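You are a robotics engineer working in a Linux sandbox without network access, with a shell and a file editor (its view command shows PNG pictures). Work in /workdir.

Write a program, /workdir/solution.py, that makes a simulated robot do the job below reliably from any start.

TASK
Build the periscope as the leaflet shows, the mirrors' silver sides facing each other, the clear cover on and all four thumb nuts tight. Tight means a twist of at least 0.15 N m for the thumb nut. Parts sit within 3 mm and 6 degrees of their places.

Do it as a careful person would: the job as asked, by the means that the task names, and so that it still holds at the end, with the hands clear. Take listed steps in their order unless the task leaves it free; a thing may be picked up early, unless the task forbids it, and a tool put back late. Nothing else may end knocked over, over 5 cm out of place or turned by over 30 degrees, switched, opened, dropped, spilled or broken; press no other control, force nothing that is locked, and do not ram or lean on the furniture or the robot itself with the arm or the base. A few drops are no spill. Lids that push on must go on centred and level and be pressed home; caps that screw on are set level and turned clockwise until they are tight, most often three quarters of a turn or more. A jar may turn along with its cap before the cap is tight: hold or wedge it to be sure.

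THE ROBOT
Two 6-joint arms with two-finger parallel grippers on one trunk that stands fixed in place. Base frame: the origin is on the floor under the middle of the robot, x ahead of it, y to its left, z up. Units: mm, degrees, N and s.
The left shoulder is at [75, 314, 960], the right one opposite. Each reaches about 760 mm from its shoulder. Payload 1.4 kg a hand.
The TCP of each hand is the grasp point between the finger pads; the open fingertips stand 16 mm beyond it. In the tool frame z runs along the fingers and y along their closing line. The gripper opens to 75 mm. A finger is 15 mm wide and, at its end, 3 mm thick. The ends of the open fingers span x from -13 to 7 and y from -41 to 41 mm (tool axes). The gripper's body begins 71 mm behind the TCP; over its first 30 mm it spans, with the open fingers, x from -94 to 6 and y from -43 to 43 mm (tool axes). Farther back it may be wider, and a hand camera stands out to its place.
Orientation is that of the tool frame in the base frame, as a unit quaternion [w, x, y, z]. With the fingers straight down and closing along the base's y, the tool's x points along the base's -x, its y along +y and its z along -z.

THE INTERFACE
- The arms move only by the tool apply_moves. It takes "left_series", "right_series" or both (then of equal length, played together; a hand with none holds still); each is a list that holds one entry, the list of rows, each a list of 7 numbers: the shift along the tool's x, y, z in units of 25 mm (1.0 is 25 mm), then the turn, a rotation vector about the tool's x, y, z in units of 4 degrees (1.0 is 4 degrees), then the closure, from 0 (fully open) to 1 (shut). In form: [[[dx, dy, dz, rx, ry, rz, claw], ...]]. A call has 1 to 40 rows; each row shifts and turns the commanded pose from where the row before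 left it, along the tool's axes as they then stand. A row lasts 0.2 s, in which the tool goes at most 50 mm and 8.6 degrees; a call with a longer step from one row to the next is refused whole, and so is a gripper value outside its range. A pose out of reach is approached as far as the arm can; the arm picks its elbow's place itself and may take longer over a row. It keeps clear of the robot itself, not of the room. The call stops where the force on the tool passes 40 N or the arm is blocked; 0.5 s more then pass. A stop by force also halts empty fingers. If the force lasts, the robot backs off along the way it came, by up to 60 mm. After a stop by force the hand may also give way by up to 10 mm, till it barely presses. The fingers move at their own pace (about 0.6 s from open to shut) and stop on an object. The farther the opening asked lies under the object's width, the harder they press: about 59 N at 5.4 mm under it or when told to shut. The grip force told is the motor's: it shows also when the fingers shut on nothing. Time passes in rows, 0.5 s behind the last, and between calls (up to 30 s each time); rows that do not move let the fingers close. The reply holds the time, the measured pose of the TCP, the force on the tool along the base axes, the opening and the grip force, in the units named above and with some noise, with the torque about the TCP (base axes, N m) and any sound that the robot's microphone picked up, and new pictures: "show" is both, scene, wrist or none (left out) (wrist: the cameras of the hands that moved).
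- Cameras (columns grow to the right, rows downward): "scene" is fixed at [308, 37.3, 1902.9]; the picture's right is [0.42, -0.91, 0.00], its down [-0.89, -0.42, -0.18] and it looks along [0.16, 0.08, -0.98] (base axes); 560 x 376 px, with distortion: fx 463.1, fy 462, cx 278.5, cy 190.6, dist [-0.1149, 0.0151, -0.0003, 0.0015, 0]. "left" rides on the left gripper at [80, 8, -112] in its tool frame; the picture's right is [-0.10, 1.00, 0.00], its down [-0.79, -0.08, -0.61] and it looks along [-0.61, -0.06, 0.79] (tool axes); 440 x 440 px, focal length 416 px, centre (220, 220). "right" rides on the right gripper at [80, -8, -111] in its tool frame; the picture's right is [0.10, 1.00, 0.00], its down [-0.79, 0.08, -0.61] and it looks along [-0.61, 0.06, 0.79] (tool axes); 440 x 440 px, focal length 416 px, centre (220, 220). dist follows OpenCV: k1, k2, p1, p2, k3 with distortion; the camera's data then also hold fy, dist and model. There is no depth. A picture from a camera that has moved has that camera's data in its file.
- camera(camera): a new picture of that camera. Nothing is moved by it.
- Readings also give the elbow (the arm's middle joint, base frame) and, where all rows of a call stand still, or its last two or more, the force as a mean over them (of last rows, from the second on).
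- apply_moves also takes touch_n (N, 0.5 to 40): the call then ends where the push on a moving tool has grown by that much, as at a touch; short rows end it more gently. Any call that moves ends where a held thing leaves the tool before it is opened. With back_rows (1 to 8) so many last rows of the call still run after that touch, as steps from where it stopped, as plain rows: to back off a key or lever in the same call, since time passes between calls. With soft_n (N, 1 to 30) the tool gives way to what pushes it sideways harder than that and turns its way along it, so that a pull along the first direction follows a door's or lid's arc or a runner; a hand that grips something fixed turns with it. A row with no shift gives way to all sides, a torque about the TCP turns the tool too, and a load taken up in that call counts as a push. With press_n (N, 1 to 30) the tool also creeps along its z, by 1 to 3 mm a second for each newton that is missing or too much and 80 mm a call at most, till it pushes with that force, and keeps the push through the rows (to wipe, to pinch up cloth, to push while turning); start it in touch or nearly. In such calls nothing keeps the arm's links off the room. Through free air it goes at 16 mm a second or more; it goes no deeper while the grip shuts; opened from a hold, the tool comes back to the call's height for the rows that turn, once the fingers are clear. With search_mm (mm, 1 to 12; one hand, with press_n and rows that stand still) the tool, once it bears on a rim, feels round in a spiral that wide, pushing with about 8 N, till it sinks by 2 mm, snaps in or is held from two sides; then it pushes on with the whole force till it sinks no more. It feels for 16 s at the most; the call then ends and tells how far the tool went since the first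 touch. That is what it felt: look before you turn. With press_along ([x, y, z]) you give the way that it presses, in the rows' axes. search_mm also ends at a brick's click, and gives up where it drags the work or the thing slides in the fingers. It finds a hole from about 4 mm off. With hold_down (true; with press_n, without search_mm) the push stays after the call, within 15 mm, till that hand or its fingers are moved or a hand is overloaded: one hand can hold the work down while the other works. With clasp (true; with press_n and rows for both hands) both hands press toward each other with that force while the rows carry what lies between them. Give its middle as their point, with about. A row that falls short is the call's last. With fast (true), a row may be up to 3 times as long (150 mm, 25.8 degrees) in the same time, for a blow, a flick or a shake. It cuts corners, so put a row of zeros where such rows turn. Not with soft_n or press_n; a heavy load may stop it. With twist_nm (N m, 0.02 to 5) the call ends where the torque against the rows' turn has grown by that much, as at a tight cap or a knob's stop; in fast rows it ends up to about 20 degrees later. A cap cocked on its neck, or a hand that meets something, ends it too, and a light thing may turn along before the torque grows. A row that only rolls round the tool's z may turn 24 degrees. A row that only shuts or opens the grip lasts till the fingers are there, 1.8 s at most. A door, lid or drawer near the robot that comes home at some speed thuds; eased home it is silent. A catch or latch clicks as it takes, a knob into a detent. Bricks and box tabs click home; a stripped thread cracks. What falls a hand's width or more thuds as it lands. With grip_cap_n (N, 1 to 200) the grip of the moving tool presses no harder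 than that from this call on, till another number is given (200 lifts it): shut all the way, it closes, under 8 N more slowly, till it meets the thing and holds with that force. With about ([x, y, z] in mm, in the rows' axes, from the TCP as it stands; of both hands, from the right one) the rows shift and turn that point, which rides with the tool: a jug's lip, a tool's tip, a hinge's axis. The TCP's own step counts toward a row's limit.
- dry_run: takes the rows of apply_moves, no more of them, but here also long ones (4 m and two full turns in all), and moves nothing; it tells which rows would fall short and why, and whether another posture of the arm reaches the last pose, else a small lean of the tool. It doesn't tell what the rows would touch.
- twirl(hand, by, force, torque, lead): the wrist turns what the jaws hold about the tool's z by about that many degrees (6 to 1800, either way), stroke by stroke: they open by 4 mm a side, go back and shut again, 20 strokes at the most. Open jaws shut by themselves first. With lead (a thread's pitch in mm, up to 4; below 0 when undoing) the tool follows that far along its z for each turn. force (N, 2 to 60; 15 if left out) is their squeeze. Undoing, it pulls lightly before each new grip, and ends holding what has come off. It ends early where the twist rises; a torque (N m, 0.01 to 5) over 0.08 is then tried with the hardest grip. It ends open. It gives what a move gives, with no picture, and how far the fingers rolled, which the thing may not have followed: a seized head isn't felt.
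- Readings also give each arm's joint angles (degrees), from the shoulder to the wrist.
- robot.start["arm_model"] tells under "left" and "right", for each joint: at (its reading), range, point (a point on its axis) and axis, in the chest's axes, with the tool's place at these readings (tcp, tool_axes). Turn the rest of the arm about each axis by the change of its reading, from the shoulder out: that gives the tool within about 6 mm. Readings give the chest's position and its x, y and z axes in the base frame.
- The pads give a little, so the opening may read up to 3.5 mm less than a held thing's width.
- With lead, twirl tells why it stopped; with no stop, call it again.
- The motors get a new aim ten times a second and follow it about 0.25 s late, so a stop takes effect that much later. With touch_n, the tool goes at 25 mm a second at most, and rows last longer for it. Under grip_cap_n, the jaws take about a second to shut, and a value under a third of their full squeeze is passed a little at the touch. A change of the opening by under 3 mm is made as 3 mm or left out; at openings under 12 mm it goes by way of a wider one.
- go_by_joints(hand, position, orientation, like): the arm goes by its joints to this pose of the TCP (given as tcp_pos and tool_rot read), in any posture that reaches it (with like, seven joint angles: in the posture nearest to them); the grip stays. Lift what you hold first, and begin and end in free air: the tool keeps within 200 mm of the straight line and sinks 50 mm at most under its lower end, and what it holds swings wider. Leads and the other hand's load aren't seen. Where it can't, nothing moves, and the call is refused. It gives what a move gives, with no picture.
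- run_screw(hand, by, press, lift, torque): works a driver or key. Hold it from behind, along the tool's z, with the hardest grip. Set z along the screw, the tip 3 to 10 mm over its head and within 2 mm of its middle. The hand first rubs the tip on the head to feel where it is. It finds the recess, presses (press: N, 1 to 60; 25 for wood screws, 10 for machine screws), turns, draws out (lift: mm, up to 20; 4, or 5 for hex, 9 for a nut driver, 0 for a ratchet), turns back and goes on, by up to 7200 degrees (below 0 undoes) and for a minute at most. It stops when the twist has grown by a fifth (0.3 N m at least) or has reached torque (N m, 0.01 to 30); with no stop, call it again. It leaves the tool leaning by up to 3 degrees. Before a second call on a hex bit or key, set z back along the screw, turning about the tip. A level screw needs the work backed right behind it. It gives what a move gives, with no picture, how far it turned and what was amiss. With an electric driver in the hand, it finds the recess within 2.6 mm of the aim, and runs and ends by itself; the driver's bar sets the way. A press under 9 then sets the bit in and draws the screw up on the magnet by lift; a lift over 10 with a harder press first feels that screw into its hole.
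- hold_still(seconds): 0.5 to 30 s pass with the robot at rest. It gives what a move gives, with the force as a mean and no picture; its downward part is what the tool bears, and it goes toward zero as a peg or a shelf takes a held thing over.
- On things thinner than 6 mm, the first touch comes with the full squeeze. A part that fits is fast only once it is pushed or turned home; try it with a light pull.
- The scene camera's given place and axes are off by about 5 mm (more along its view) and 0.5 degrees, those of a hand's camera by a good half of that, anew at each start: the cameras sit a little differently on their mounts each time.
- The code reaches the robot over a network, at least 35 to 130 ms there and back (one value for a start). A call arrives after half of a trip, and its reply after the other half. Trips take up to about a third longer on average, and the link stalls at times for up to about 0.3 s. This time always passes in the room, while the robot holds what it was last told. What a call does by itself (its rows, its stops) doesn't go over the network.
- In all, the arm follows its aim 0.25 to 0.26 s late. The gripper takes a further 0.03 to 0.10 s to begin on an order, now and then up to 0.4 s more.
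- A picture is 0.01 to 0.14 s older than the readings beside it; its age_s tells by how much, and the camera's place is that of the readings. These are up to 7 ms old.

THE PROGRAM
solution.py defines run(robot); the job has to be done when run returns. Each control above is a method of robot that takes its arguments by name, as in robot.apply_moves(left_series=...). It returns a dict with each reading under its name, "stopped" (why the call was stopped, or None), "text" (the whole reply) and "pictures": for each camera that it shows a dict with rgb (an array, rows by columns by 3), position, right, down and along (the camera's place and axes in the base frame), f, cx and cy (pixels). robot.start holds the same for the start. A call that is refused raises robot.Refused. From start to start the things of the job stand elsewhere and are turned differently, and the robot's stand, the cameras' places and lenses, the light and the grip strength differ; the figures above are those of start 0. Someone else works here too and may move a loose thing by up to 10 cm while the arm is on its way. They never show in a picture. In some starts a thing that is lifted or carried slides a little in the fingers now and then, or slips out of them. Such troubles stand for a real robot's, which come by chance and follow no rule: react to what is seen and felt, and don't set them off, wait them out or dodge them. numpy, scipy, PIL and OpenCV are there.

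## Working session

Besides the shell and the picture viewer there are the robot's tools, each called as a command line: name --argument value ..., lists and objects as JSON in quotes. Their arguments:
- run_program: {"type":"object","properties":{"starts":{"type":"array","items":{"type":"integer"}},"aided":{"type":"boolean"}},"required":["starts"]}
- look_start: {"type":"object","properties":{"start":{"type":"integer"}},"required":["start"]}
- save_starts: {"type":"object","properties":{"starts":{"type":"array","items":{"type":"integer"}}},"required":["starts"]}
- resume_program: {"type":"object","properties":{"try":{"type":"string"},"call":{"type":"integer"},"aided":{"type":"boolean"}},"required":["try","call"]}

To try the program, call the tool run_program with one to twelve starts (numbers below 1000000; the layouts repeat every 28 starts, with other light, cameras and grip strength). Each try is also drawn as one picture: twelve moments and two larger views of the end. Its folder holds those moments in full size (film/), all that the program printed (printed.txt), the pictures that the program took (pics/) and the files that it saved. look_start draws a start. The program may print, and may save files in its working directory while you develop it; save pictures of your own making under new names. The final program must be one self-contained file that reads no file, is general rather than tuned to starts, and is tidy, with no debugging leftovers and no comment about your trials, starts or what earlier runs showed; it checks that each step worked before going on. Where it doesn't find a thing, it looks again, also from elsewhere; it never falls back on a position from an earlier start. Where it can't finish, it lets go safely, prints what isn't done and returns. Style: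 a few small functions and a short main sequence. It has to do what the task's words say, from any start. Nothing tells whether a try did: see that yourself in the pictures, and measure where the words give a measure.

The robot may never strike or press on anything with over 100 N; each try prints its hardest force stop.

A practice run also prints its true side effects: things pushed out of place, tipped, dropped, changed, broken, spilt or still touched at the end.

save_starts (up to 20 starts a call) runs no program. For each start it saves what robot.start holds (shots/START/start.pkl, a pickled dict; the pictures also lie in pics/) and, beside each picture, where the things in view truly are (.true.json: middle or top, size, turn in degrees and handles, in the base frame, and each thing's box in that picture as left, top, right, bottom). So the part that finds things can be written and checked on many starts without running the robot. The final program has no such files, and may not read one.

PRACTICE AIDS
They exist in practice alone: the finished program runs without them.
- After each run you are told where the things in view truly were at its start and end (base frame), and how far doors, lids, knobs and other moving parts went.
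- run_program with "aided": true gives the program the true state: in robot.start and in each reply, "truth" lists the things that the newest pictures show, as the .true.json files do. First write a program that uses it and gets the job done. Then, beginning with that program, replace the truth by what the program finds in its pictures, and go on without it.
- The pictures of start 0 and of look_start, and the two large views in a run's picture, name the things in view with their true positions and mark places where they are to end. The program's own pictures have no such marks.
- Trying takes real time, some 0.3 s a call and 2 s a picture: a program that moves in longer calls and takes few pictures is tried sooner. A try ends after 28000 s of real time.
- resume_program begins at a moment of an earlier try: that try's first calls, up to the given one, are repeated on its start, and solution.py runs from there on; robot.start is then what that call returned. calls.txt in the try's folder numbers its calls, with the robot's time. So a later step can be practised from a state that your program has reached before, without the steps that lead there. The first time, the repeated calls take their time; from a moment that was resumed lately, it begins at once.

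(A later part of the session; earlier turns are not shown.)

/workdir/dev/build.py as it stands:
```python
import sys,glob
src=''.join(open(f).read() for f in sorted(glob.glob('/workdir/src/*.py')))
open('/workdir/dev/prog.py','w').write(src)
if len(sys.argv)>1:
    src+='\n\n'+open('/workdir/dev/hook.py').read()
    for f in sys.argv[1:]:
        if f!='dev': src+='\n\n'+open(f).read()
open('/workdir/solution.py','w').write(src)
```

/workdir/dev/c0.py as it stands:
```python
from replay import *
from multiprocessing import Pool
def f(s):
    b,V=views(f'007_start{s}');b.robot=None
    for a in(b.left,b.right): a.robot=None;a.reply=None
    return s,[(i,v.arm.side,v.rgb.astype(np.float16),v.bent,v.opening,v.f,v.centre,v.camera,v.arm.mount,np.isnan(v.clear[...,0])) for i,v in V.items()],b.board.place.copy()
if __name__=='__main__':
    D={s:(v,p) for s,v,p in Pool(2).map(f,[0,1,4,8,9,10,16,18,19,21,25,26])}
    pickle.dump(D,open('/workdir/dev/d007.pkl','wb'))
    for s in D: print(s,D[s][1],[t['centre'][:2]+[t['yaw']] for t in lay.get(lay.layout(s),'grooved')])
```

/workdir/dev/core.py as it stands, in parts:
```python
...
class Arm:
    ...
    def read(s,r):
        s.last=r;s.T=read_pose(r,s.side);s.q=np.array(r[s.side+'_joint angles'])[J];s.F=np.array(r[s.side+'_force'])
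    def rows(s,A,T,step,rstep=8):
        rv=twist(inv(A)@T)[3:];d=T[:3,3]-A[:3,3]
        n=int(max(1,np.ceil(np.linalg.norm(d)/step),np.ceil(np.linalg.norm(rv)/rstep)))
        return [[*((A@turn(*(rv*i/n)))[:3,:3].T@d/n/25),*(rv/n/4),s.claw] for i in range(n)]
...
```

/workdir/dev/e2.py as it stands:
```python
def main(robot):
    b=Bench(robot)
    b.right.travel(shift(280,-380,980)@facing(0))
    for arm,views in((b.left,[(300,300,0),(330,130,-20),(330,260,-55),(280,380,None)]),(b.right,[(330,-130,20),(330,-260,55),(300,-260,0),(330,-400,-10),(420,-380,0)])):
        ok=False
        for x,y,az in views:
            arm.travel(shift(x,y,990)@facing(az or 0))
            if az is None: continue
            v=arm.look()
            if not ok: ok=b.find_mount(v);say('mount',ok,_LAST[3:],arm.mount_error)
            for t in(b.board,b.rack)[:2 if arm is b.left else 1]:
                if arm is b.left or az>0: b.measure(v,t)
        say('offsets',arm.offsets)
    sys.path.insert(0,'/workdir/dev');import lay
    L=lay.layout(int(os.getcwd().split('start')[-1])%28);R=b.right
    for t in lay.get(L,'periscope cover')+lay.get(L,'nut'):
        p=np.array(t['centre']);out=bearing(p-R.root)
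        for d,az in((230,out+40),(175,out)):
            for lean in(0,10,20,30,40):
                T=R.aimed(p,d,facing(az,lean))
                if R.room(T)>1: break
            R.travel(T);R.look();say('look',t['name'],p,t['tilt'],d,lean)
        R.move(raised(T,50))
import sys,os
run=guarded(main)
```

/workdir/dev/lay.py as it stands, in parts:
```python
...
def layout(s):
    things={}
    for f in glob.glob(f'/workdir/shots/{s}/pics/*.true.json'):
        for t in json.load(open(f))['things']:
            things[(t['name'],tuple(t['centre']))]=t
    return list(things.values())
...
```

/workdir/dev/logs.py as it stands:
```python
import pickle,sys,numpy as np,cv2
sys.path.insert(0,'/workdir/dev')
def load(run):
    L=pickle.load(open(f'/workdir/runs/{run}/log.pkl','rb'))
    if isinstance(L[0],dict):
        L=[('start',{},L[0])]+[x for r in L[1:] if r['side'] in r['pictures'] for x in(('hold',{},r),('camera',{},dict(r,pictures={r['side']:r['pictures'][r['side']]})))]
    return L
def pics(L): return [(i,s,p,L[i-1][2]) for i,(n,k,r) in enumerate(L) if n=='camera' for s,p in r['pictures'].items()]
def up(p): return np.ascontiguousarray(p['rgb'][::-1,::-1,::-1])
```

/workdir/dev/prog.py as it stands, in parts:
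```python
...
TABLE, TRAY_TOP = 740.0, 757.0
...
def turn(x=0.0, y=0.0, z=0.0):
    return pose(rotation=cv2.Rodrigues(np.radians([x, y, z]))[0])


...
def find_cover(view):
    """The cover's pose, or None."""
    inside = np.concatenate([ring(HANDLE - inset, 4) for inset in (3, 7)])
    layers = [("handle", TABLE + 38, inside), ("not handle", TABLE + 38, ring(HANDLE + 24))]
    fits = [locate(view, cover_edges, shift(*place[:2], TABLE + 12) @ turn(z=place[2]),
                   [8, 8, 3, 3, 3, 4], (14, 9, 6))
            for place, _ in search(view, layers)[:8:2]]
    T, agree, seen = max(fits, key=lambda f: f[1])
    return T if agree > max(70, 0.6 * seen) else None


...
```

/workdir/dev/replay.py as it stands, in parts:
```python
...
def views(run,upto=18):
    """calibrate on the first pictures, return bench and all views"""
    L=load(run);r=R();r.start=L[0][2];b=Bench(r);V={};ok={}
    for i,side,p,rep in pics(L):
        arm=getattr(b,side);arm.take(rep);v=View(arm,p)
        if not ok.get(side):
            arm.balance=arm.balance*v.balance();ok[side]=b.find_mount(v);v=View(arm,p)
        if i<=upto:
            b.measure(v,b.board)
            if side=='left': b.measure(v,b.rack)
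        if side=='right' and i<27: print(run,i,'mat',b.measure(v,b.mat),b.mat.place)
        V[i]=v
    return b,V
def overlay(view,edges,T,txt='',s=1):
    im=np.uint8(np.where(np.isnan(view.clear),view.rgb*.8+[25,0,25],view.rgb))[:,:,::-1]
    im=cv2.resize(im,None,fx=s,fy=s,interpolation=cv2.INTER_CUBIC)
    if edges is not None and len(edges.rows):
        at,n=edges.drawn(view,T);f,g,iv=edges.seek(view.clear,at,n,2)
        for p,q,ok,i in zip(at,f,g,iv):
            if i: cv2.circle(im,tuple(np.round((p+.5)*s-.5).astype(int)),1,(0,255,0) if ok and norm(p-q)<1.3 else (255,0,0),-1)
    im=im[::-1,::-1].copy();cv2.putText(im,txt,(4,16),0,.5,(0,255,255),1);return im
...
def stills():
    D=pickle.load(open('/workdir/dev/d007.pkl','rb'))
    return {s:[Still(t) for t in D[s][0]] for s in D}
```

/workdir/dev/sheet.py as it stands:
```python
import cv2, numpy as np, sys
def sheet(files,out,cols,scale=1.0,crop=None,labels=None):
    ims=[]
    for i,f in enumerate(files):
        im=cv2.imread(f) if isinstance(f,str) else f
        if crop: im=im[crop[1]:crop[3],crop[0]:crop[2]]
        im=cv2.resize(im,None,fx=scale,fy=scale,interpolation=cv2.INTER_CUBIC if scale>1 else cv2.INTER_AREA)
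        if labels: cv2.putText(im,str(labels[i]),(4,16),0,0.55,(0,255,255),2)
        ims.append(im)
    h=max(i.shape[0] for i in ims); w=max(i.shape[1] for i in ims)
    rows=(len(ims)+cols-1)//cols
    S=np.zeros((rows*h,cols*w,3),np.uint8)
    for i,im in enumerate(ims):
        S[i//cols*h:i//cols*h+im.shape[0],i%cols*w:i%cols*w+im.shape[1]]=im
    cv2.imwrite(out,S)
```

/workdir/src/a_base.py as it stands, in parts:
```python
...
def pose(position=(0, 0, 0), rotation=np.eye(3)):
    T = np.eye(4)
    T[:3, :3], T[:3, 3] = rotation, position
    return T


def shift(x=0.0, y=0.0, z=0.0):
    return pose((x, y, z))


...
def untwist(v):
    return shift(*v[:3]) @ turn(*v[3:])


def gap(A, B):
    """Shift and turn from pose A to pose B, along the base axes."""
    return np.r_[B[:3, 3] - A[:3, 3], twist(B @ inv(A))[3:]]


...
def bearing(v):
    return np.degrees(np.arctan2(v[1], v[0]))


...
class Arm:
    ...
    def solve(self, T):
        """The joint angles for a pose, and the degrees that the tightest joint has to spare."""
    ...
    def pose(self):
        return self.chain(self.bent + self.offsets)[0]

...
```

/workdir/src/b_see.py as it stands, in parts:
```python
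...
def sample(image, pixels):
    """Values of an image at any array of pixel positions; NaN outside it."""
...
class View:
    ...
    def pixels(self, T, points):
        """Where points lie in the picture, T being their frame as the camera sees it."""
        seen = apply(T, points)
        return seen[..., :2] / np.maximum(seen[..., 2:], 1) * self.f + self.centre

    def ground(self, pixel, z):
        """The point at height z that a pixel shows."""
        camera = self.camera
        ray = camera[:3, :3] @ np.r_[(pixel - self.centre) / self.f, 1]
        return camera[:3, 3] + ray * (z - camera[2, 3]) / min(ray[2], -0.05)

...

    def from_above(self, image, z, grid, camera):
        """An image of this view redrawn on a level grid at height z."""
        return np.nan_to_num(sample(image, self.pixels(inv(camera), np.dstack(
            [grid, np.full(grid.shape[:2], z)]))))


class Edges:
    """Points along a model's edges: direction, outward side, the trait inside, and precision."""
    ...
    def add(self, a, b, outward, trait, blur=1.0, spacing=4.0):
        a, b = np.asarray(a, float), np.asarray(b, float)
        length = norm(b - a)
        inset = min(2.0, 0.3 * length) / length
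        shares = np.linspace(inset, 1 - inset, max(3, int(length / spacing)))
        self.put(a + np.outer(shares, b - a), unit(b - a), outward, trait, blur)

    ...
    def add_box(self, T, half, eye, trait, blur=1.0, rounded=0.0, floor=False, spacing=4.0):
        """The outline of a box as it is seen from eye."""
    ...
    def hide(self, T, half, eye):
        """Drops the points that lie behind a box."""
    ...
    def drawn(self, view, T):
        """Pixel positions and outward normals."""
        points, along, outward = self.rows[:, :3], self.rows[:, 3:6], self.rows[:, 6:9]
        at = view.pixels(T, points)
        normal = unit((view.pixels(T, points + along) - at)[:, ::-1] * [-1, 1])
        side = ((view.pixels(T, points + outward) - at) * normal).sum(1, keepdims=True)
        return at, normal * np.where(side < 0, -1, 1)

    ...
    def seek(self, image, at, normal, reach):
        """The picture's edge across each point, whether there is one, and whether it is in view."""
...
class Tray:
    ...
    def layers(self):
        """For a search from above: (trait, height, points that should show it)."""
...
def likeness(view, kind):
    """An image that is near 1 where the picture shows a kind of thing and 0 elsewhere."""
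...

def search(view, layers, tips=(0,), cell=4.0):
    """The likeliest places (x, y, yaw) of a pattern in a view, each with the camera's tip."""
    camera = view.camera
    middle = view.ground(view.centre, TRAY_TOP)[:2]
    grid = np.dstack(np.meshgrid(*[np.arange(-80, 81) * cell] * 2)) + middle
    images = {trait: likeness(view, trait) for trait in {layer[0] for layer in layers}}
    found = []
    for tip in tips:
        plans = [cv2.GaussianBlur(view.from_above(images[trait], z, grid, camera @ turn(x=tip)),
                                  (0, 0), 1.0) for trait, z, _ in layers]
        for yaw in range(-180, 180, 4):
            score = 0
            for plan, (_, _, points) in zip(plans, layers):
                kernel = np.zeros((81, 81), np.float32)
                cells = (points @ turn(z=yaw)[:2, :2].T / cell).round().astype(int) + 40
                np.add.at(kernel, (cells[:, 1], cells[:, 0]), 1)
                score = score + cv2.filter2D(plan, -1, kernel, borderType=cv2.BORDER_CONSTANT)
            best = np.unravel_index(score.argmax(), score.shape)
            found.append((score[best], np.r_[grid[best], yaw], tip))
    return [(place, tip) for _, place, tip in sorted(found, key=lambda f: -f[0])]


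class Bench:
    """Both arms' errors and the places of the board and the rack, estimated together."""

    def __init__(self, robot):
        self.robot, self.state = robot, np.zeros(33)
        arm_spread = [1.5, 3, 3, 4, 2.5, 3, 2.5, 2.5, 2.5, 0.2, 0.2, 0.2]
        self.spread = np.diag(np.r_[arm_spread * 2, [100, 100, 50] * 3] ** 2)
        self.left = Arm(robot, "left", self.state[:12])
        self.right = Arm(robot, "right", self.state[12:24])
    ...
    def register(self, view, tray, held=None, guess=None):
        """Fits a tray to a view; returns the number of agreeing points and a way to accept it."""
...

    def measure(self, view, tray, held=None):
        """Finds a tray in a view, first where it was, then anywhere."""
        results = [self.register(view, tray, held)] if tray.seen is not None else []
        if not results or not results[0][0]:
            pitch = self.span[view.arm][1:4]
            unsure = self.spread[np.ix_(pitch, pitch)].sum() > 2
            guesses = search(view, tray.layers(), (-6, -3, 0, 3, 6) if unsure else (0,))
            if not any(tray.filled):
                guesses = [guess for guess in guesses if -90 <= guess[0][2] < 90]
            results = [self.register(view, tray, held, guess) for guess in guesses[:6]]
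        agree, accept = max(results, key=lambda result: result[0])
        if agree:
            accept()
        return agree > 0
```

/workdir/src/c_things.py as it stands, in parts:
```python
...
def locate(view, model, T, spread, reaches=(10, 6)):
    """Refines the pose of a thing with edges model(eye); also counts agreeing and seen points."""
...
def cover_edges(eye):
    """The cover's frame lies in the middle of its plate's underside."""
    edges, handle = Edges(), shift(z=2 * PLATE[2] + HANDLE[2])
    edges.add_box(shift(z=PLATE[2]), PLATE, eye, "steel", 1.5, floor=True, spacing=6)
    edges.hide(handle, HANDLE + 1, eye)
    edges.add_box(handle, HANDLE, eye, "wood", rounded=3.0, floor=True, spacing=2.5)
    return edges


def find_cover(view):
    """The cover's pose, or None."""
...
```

```bash
cd /workdir && python - <<'E'
s=open('/workdir/src/b_see.py').read()
a=s.index('def search');b=s.index('class Bench')
s=s[:a]+'''def search(view, layers, period, tips=(0,), cell=4.0):
    """The likeliest places (x, y, yaw) of a pattern in a view, each with the camera's tip."""
    camera = view.camera
    middle = view.ground(view.centre, TRAY_TOP)[:2]
    grid = np.dstack(np.meshgrid(*[np.arange(-80, 81) * cell] * 2)) + middle
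    images = {kind: likeness(view, kind) for kind in {layer[0] for layer in layers}}
    reach = int(max(norm(points, axis=1).max() for _, _, points in layers) / cell) + 1
    found = []
    for tip in tips:
        plans = [cv2.GaussianBlur(view.from_above(images[kind], z, grid, camera @ turn(x=tip)),
                                  (0, 0), 1.0) for kind, z, _ in layers]
        for yaw in range(-period // 2, period // 2, 4):
            score = 0
            for plan, (_, _, points) in zip(plans, layers):
                kernel = np.zeros((2 * reach + 1,) * 2, np.float32)
                cells = (points @ turn(z=yaw)[:2, :2].T / cell).round().astype(int) + reach
                np.add.at(kernel, (cells[:, 1], cells[:, 0]), 1)
                score = score + cv2.filter2D(plan, -1, kernel, borderType=cv2.BORDER_CONSTANT)
            best = np.unravel_index(score.argmax(), score.shape)
            found.append((score[best], np.r_[grid[best], yaw], tip))
    guesses = []
    for _, place, tip in sorted(found, key=lambda f: -f[0]):
        if all(norm(place - other) > 10 or tip != other_tip for other, other_tip in guesses):
            guesses.append((place, tip))
    return guesses[:6]


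'''+s[b:]
s=s.replace('''            guesses = search(view, tray.layers(), (-6, -3, 0, 3, 6) if unsure else (0,))
            if not any(tray.filled):
                guesses = [guess for guess in guesses if -90 <= guess[0][2] < 90]
            results = [self.register(view, tray, held, guess) for guess in guesses[:6]]
''','''            guesses = search(view, tray.layers(), 360 if any(tray.filled) else 180,
                             (-6, -3, 0, 3, 6) if unsure else (0,))
            results = [self.register(view, tray, held, guess) for guess in guesses]
''')
open('/workdir/src/b_see.py','w').write(s)
s=open('/workdir/src/c_things.py').read()
s=s.replace("search(view, layers)[:8:2]","search(view, layers, 180)")
open('/workdir/src/c_things.py','w').write(s)
E
python dev/build.py dev/e2.py; cd dev; OMP_NUM_THREADS=1 python c0.py | sort | awk '/mat/{printf "%s%s %s %s %s %s %s |",($2==14?"\n" $1 " ":""),$2,substr($4,1,1),$5,$6,$7,$8; next}{print}'; wc -l prog.py
```

```text
0 [561.54 156.68  17.31] [[558.0, 157.0, -163.0]]

007_start0 14 F [0. 0. 0.]  |17 T [ 553.37 -190.33 0.19] |20 T [ 554.69 -191.22 0.39] |23 F [ 554.69 -191.22 0.39] |26 T [ 554.41 -189.79 0.38] |
007_start1 14 F [0. 0. 0.]  |17 F [0. 0. 0.]  |20 T [ 503.75 -241.45 0.14] |23 T [ 504.98 -239.62 0.46] |26 T [ 504.96 -238.86 0.6 |
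007_start10 14 F [0. 0. 0.]  |17 F [0. 0. 0.]  |20 F [0. 0. 0.]  |23 T [ 553.43 -299.87 -2.92] |26 T [ 553.91 -301.37 -3.3 |
007_start16 14 F [0. 0. 0.]  |17 F [0. 0. 0.]  |20 T [ 550.05 -304.32 6.27] |23 T [ 549.46 -303.61 6.36] |26 T [ 548.59 -303.32 6.45] |
007_start18 14 F [0. 0. 0.]  |17 F [0. 0. 0.]  |20 T [ 498.18 -251.27 1.99] |23 T [ 498.86 -249.99 2.27] |26 T [ 498.24 -249.55 2.3 |
007_start19 14 F [0. 0. 0.]  |17 F [0. 0. 0.]  |20 T [ 523.05 -324.73 89.93] |23 T [ 550.62 -293.2 0.1 |26 T [ 548.75 -293.45 -0.12] |
007_start21 14 F [0. 0. 0.]  |17 F [0. 0. 0.]  |20 T [ 453.31 -345.34 -0.11] |23 T [ 452.74 -343.86 -0.14] |26 T [ 451.13 -343.79 -0.2 |
007_start25 14 T [536.27 84.55 -63.04]  |17 T [535.87 84.7 -63.19]  |20 T [ 503.98 -245.46 -0.08] |23 T [ 502.5 -245.49 -0.22] |26 T [ 501.82 -244.94 -0.17] |
007_start26 14 T [600.62 -47.68 53.45]  |17 T [600.87 -47.29 53.26]  |20 T [ 525.89 -342.32 8.65] |23 T [ 527.09 -340.49 8.83] |26 T [ 526.5 -339.9 8.9] |
007_start4 14 T [ 554.2 -118.01 -89.93] |17 T [ 553.63 -121.1 -91.04] |20 F [ 553.63 -121.1 -91.04] |23 F [ 553.63 -121.1 -91.04] |26 T [ 552.32 -125.16 -91.9 |
007_start8 14 F [0. 0. 0.]  |17 F [0. 0. 0.]  |20 T [ 524.26 -326.32 89.43] |23 T [ 558.82 -289.62 -0.3 |26 T [ 558.27 -289.27 -0.28] |
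007_start9 14 T [542.54 40.36 61.91]  |17 F [543.13 40.11 61.59]  |20 T [ 548.25 -304.36 -87.98] |23 T [ 583.16 -263.98 2.09] |26 T [ 583.54 -263.72 2.19] |1 [551.37  78.55 -55.25] [[552.0, 76.0, -56.0]]
10 [583.51 -56.02   3.62] [[582.0, -55.0, 4.0]]
16 [578.52  34.52  12.97] [[578.0, 37.0, -167.0]]
18 [491.44 107.72 -21.34] [[492.0, 107.0, 158.0]]
19 [580.33   0.82  43.72] [[580.0, 3.0, 44.0]]
21 [552.54 -67.24  83.4 ] [[550.0, -65.0, 84.0]]
25 [495.01  58.33 -63.13] [[492.0, 59.0, -63.0]]
26 [563.09 -22.14  53.53] [[563.0, -25.0, 53.0]]
4 [ 504.93 -127.39   88.36] [[504.0, -125.0, 89.0]]
8 [542.94  19.98  82.31] [[537.0, 22.0, -97.0]]
9 [591.34   9.54  61.7 ] [[590.0, 11.0, -118.0]]
774 prog.py
```

```bash
cd /workdir && python - <<'E'
s=open('/workdir/src/b_see.py').read()
s=s.replace('''def search(view, layers, period, tips=(0,), cell=4.0):
    """The likeliest places (x, y, yaw) of a pattern in a view, each with the camera's tip."""
    camera = view.camera
    middle = view.ground(view.centre, TRAY_TOP)[:2]
''','''def search(views, layers, period, tips=(0,), cell=4.0):
    """The likeliest places (x, y, yaw) of a pattern in some views, each with the camera's tip."""
    middle = np.mean([view.ground(view.centre, TRAY_TOP)[:2] for view in views], axis=0)
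''')
s=s.replace('''    images = {kind: likeness(view, kind) for kind in {layer[0] for layer in layers}}
''','''    images = {kind: [likeness(view, kind) for view in views] for kind, _, _ in layers}
''')
s=s.replace('''        plans = [cv2.GaussianBlur(view.from_above(images[kind], z, grid, camera @ turn(x=tip)),
                                  (0, 0), 1.0) for kind, z, _ in layers]
''','''        plans = [cv2.GaussianBlur(np.max([view.from_above(image, z, grid, tip) for view, image
                                          in zip(views, images[kind])], axis=0), (0, 0), 1.0)
                 for kind, z, _ in layers]
''')
s=s.replace('''    def from_above(self, image, z, grid, camera):
        """An image of this view redrawn on a level grid at height z."""
        return np.nan_to_num(sample(image, self.pixels(inv(camera), np.dstack(
            [grid, np.full(grid.shape[:2], z)]))))
''','''    def from_above(self, image, z, grid, tip=0):
        """An image of this view redrawn on a level grid at height z."""
        points = np.dstack([grid, np.full(grid.shape[:2], z)])
        return np.nan_to_num(sample(image, self.pixels(inv(self.camera @ turn(x=tip)), points)))
''')
s=s.replace("search(view, tray.layers()","search([view], tray.layers()")
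s=s.replace('''        if not results or not results[0][0]:
''','''        if not results or not results[0][0] and anywhere:
''').replace("def measure(self, view, tray, held=None):","def measure(self, view, tray, held=None, anywhere=True):")
s+='''
    def find_mat(self, views):
        """Finds the cover's board, which a single view may not tell from other wood."""
        guess = search(views, self.mat.layers(), 180)[0]
        agree, accept = max((self.register(view, self.mat, guess=guess) for view in views),
                            key=lambda result: result[0])
        if agree:
            accept()
            for view in views:
                self.measure(view, self.mat, anywhere=False)
        return agree > 0
'''
open('/workdir/src/b_see.py','w').write(s)
s=open('/workdir/src/c_things.py').read()
s=s.replace("search(view, layers, 180)","search([view], layers, 180)")
open('/workdir/src/c_things.py','w').write(s)
s=open('/workdir/dev/replay.py').read()
s=s.replace("        if side=='right' and i<27: print(run,i,'mat',b.measure(v,b.mat),b.mat.place)\n        V[i]=v","        V[i]=v\n        if i==26: print(run,'mat',b.find_mat([w for w in V.values() if w.arm is b.right]),b.mat.place,[t['centre'][:2]+[t['yaw']+90] for t in lay.get(lay.layout(int(run.split('start')[1])),'cover board')])")
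open('/workdir/dev/replay.py','w').write(s)
E
python dev/build.py dev/e2.py; cd dev; OMP_NUM_THREADS=1 python c0.py | grep mat; cat > c4.py <<'E'
from replay import *
from sheet import sheet
S=stills();ims=[];res={}
for s,V in S.items():
    t=lay.get(lay.layout(s),'periscope cover')[0];o=[]
    T0=shift(*t['centre'][:2],t['centre'][2]-16)@turn(z=t['yaw'])
    for k,v in enumerate(V[3:10]):
        T=find_cover(v)
        if T is None: o.append('-');continue
        if T[:3,0]@T0[:3,0]<0: T=T@turn(z=180)
        o.append(str(gap(T0,T).round(1)) if k>4 or k==2 else '%.0f'%norm(gap(T0,T)[:3]))
        if k>4:
            C=inv(v.camera)@T;e=cover_edges(inv(C)[:3,3]);ims.append(overlay(v,e,C,f'{s}'))
    print(s,*o)
sheet(ims[2:10],'../v/a.png',4)
E
python c4.py
```

```text
007_start4 mat True [ 551.18 -123.63  -91.75] [[400.0, -392.0, 0.0]]
007_start8 mat True [ 560.75 -289.56    0.41] [[550.0, -292.0, 0.0]]
007_start16 mat True [ 548.31 -303.12    6.19] [[546.0, -300.0, 6.0]]
007_start18 mat True [ 497.85 -250.02    2.32] [[494.0, -250.0, 2.0]]
007_start19 mat True [ 548.48 -293.97   -0.37] [[550.0, -292.0, 0.0]]
007_start21 mat True [ 451.24 -343.76   -0.24] [[450.0, -342.0, 0.0]]
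007_start0 mat True [ 556.7  -190.17    0.2 ] [[550.0, -192.0, 0.0]]
007_start1 mat True [ 505.42 -239.34    0.7 ] [[500.0, -242.0, 0.0]]
007_start9 mat True [ 586.97 -263.16    3.49] [[576.0, -271.0, 2.0]]
007_start10 mat True [ 556.01 -301.92   -3.53] [[551.0, -302.0, -3.0]]
007_start25 mat True [ 500.36 -245.17   -0.42] [[500.0, -242.0, 0.0]]
007_start26 mat True [ 528.06 -339.66    8.9 ] [[523.0, -343.0, 8.0]]
0 - - [5.1 1.3 0.  0.5 0.4 0.3] - - [9.1 4.3 3.1 1.2 0.1 0.3] [ 3.5  0.5  7.3 -0.4 -0.1  0.2]
1 4 - [ 3.7  1.3  3.6 -0.7 -0.9  0.4] - 5 [ 2.3  3.5 -0.4  0.8  0.4  0.9] [ 0.8  2.3  4.7 -1.   0.1  0.8]
4 - - [-0.8 -2.9  1.  -4.8 -0.  -0.5] 4 - [-2.4 -2.8  5.2 -5.   0.3 -0.2] [ 1.4 -0.7  0.6 -5.1 -1.6 -0. ]
8 - - [ 4.3  0.5  3.1 -1.2 -0.7  0.1] - - [10.   3.6  2.   0.6  0.4  0.7] [13.8  3.8  3.9 -0.4 -0.1  0.4]
9 - - [ 4.2  5.   5.1 -1.6 -1.7  0.8] - - [11.1  9.2  0.2  1.3  0.3  1.8] [11.9  7.9  3.5 -0.3  0.1  1.7]
10 2 3 [ 0.4 -1.1  3.1 -0.6 -0.2 -0.1] 1 2 [1.3 3.2 1.2 1.1 0.4 0.4] [-0.   0.5  6.7 -0.8  0.   0.1]
16 - 5 [-1.8 -4.4  3.2  0.7 -0.1 -0.4] 4 4 [-2.4 -0.8  2.9  0.1  0.2 -0. ] [-9.4 -2.7  8.3 -2.4 -2.  -0.5]
18 2 2 [ 2.3 -1.4  2.2  0.4 -0.5 -0.2] - 3 [ 1.9  1.8 -2.3  0.7 -1.3 -0.8] [ 0.6  0.5  0.2  0.4 -0.3 -0.1]
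19 - 7 [-6.4 -3.3  4.6 -1.2 -0.8 -0.6] - 4 [-4.  -1.8  0.6  0.6  1.   0.1] [-2.6 -3.9  2.2 -0.7 -0.5 -0.9]
21 - 4 [ 0.9 -2.   1.9 -0.4 -0.1 -0.7] 18 - [-0.5 -0.1  5.5  0.   0.7 -0.3] [ 2.8  0.5  1.3 -0.2 -1.2 -0.4]
25 3 1 [ 0.1 -5.5  3.8 -1.2 -1.3 -1. ] 7 4 [-1.   1.7  0.1  0.4  0.4  0. ] [-3.   1.2  4.5 -1.2  0.  -0.3]
26 - 5 [ 2.8  2.8  2.9 -0.9 -0.3 -0. ] 4 5 [ 2.7  5.5  0.9  0.8 -0.2  0.1] [ 0.6  3.7  6.  -1.2 -0.1  0.2]
```

View /workdir/v/a.png

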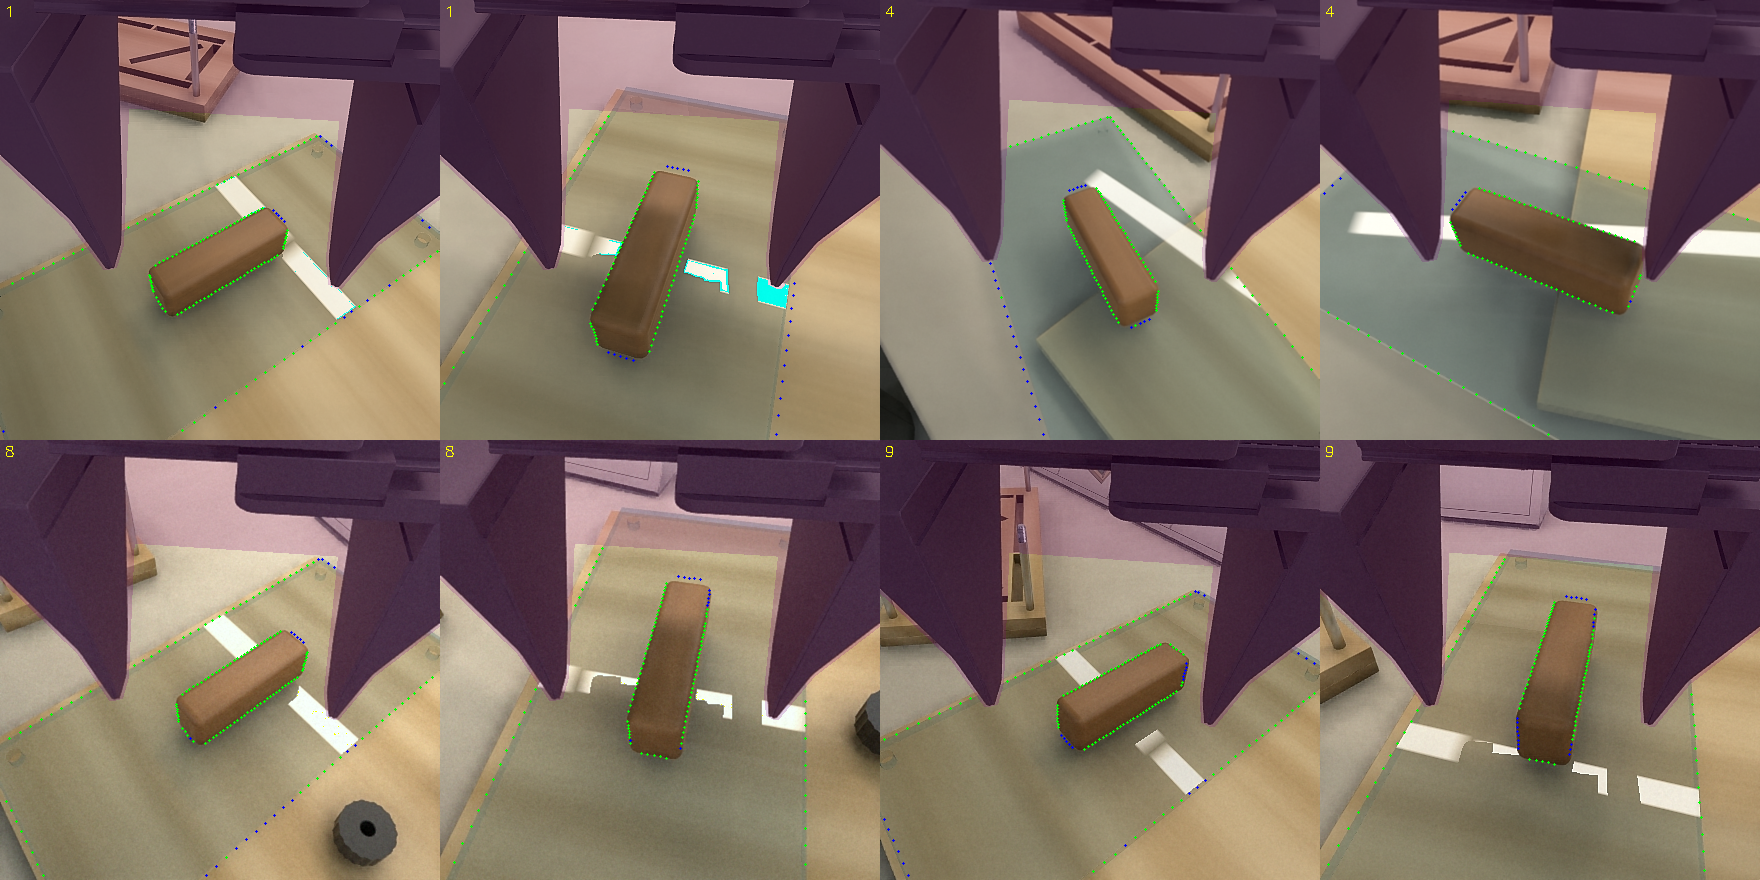

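```bash
cd /workdir && sed -i 's/rounded=3.0, floor=True/rounded=ROUND, floor=True/; s/^PLATE, HANDLE = .*/PLATE, HANDLE, ROUND = np.array([131, 60, 2.0]), np.array([40, 10, 14.0]), 3.0/' src/c_things.py && python dev/build.py dev/e2.py; cd dev; cat > c7.py <<'E'
from replay import *
from scipy.optimize import least_squares
S=stills();F=[]
for s,V in S.items():
    for v in V[5:6]+V[8:10]:
        T=find_cover(v)
        if T is not None: F.append([s,v,T])
p=np.array([40,10,14,3,2,131,60.])
def setp(p): P.HANDLE=p[:3].copy();P.ROUND=p[3];P.PLATE=np.array([p[5],p[6],p[4]])
for it in range(6):
    A=np.zeros((7,7));B=np.zeros(7);tot=0;Z=[]
    for f in F:
        s,v,T=f;setp(p);T0=pose([*T[:2,3],752])@turn(z=bearing(T[:3,0])) if s not in(4,21) else T
        T,a,n=locate(v,cover_edges,T0,[8,8,3,1,1,4],(8,6));f[2]=T;tot+=a;Z.append(T[2,3]-752)
        C=inv(v.camera)@T;eye=inv(C)[:3,3];e=cover_edges(eye);at,nm=e.drawn(v,C);fo,g,iv=e.seek(v.clear,at,nm,4)
        r=((at-fo)*nm).sum(1);J=[]
        for k in range(7):
            setp(p+np.eye(7)[k]*.01);e2=cover_edges(eye)
            if len(e2.rows)!=len(e.rows): break
            J.append(((v.pixels(C,e2.rows[:,:3])-at)*nm).sum(1)*100)
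        else:
            for k in range(6): J.append(((v.pixels(C@untwist(np.eye(6)[k]*.01),e.rows[:,:3])-at)*nm).sum(1)*100)
            J=np.array(J).T;w=g*iv/(1+(r/1.5)**2)**2;H=J.T@(J*w[:,None])+np.diag(np.r_[np.zeros(7),.01,.01,.1,1,1,.1]);b=J.T@(w*r)
            K=H[:7,7:]@inv(H[7:,7:]);A+=H[:7,:7]-K@H[7:,:7];B+=b[:7]-K@b[7:]
    print(p,tot,np.mean(Z),np.std(Z))
    p=p-np.linalg.solve(A+np.diag([1,1,1,1,1,1e5,1e5]),B)+1e-3
E
python c7.py
```

```text
[ 40.  10.  14.   3.   2. 131.  60.] 4955 2.740576820433527 2.3411542604656037
[ 39.88  10.36  13.1    2.71   2.18 131.    60.  ] 5261 1.8821037963209999 1.6636497948542404
[ 39.92  10.6   12.86   2.94   2.16 131.    60.  ] 5256 1.8264538395520193 1.458085002205094
[ 39.98  10.75  12.81   3.3    2.06 131.    60.  ] 5263 2.052079312200135 1.4250296676751373
[ 40.05  10.88  12.87   3.75   1.89 131.01  60.  ] 5284 2.313590516050201 1.4366128408568968
[ 40.09  10.95  12.92   4.04   1.72 131.01  60.  ] 5226 2.689333085324825 1.4252740446643264
```

```bash
cd /workdir/dev; cat > c8.py <<'E'
from replay import *
from sheet import sheet
S=stills();F=[]
for s,V in S.items():
    for v in V[5:6]+V[8:10]:
        T=find_cover(v)
        if T is not None and s not in (4,21): F.append([s,v,T])
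def mk(z0,z1,R,H):
    def m(eye):
        e=Edges();h=shift(z=32-H[2])
        e.add_box(shift(z=(z0+z1)/2),np.array([131,60,(z1-z0)/2]),eye,"steel",1.5,floor=True,spacing=6);e.hide(h,H+1,eye)
        e.add_box(h,H,eye,"wood",rounded=R,floor=True,spacing=2.5);return e
    return m
for z0,z1,R,H in((0,6,4,(40,11,13)),(2,6,4,(40,11,13)),(5.9,6,4,(40,11,13)),(0,6,3,(40,10.5,13)),(0,6,3,(40,11,13)),(0,6,4,(40,11,13.5)),(0,5,4,(40,11,13.5))):
    o=[locate(v,mk(z0,z1,R,np.array(H,float)),pose([*T[:2,3],752])@turn(z=bearing(T[:3,0])),[8,8,3,1,1,4],(8,6)) for s,v,T in F]
    z=[x[0][2,3]-752 for x in o];print(z0,z1,R,H,sum(x[1] for x in o),sum(x[2] for x in o),np.mean(z),np.std(z))
v=S[8][8];sheet([np.uint8(np.clip(v.rgb[::-1,::-1,::-1],0,255))[100:220,280:440],np.uint8(np.clip(v.rgb[::-1,::-1,::-1],0,255))[270:390,0:160]],'../v/a.png',2,5)
E
python c8.py
```

```text
0 6 4 (40, 11, 13) 4298 4626 0.004674809279867987 1.3119192258850818
2 6 4 (40, 11, 13) 4356 4614 0.18742104882746086 1.3622982196282603
5.9 6 4 (40, 11, 13) 4278 4613 0.3690909122353825 1.281501504660248
0 6 3 (40, 10.5, 13) 4328 4805 0.46924430788625765 1.7158887475716362
0 6 3 (40, 11, 13) 4438 4818 -1.2123627676828619 1.927246722046295
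0 6 4 (40, 11, 13.5) 4317 4630 -0.47627163232279296 1.6871741750732645
0 5 4 (40, 11, 13.5) 4319 4644 -0.023500555995042305 1.7662630040676275
```

View /workdir/v/a.png

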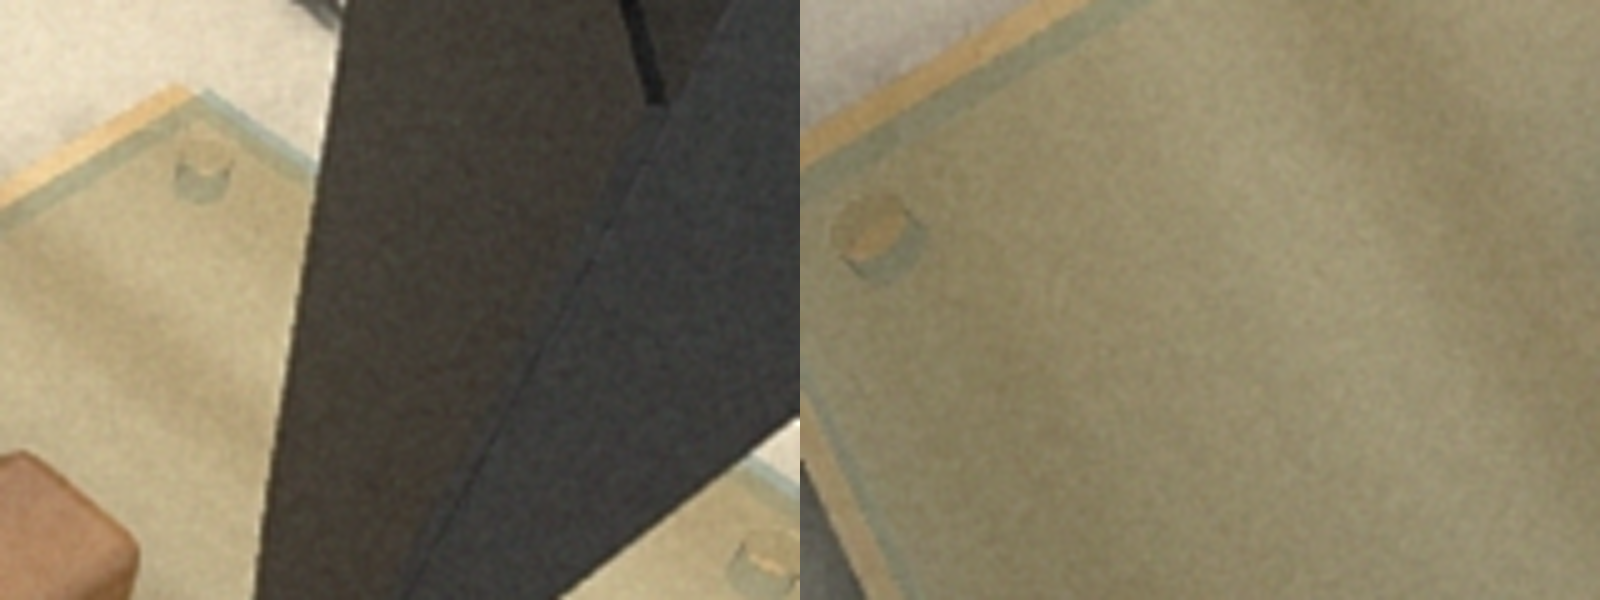

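```bash
cd /workdir; ls; wc -l src/*.py dev/*.py
```

```text
dev
pics
runs
shots
solution.py
src
start0
v
   256 src/a_base.py
   445 src/b_see.py
    84 src/c_things.py
     8 dev/build.py
    10 dev/c0.py
    27 dev/c1.py
    16 dev/c2.py
    26 dev/c3.py
    15 dev/c4.py
    16 dev/c5.py
    17 dev/c6.py
    26 dev/c7.py
    17 dev/c8.py
    82 dev/core.py
    47 dev/e1.py
    25 dev/e2.py
    45 dev/hook.py
    27 dev/k1.py
    13 dev/lay.py
     9 dev/logs.py
    19 dev/m1.py
    28 dev/m2.py
    20 dev/m3.py
    36 dev/m4.py
    18 dev/m4b.py
    32 dev/m5.py
    51 dev/m6.py
    26 dev/m7.py
   785 dev/prog.py
    13 dev/r1.py
    35 dev/replay.py
    15 dev/sheet.py
    33 dev/t1.py
    16 dev/t2.py
    96 dev/vis.py
  2434 total
```

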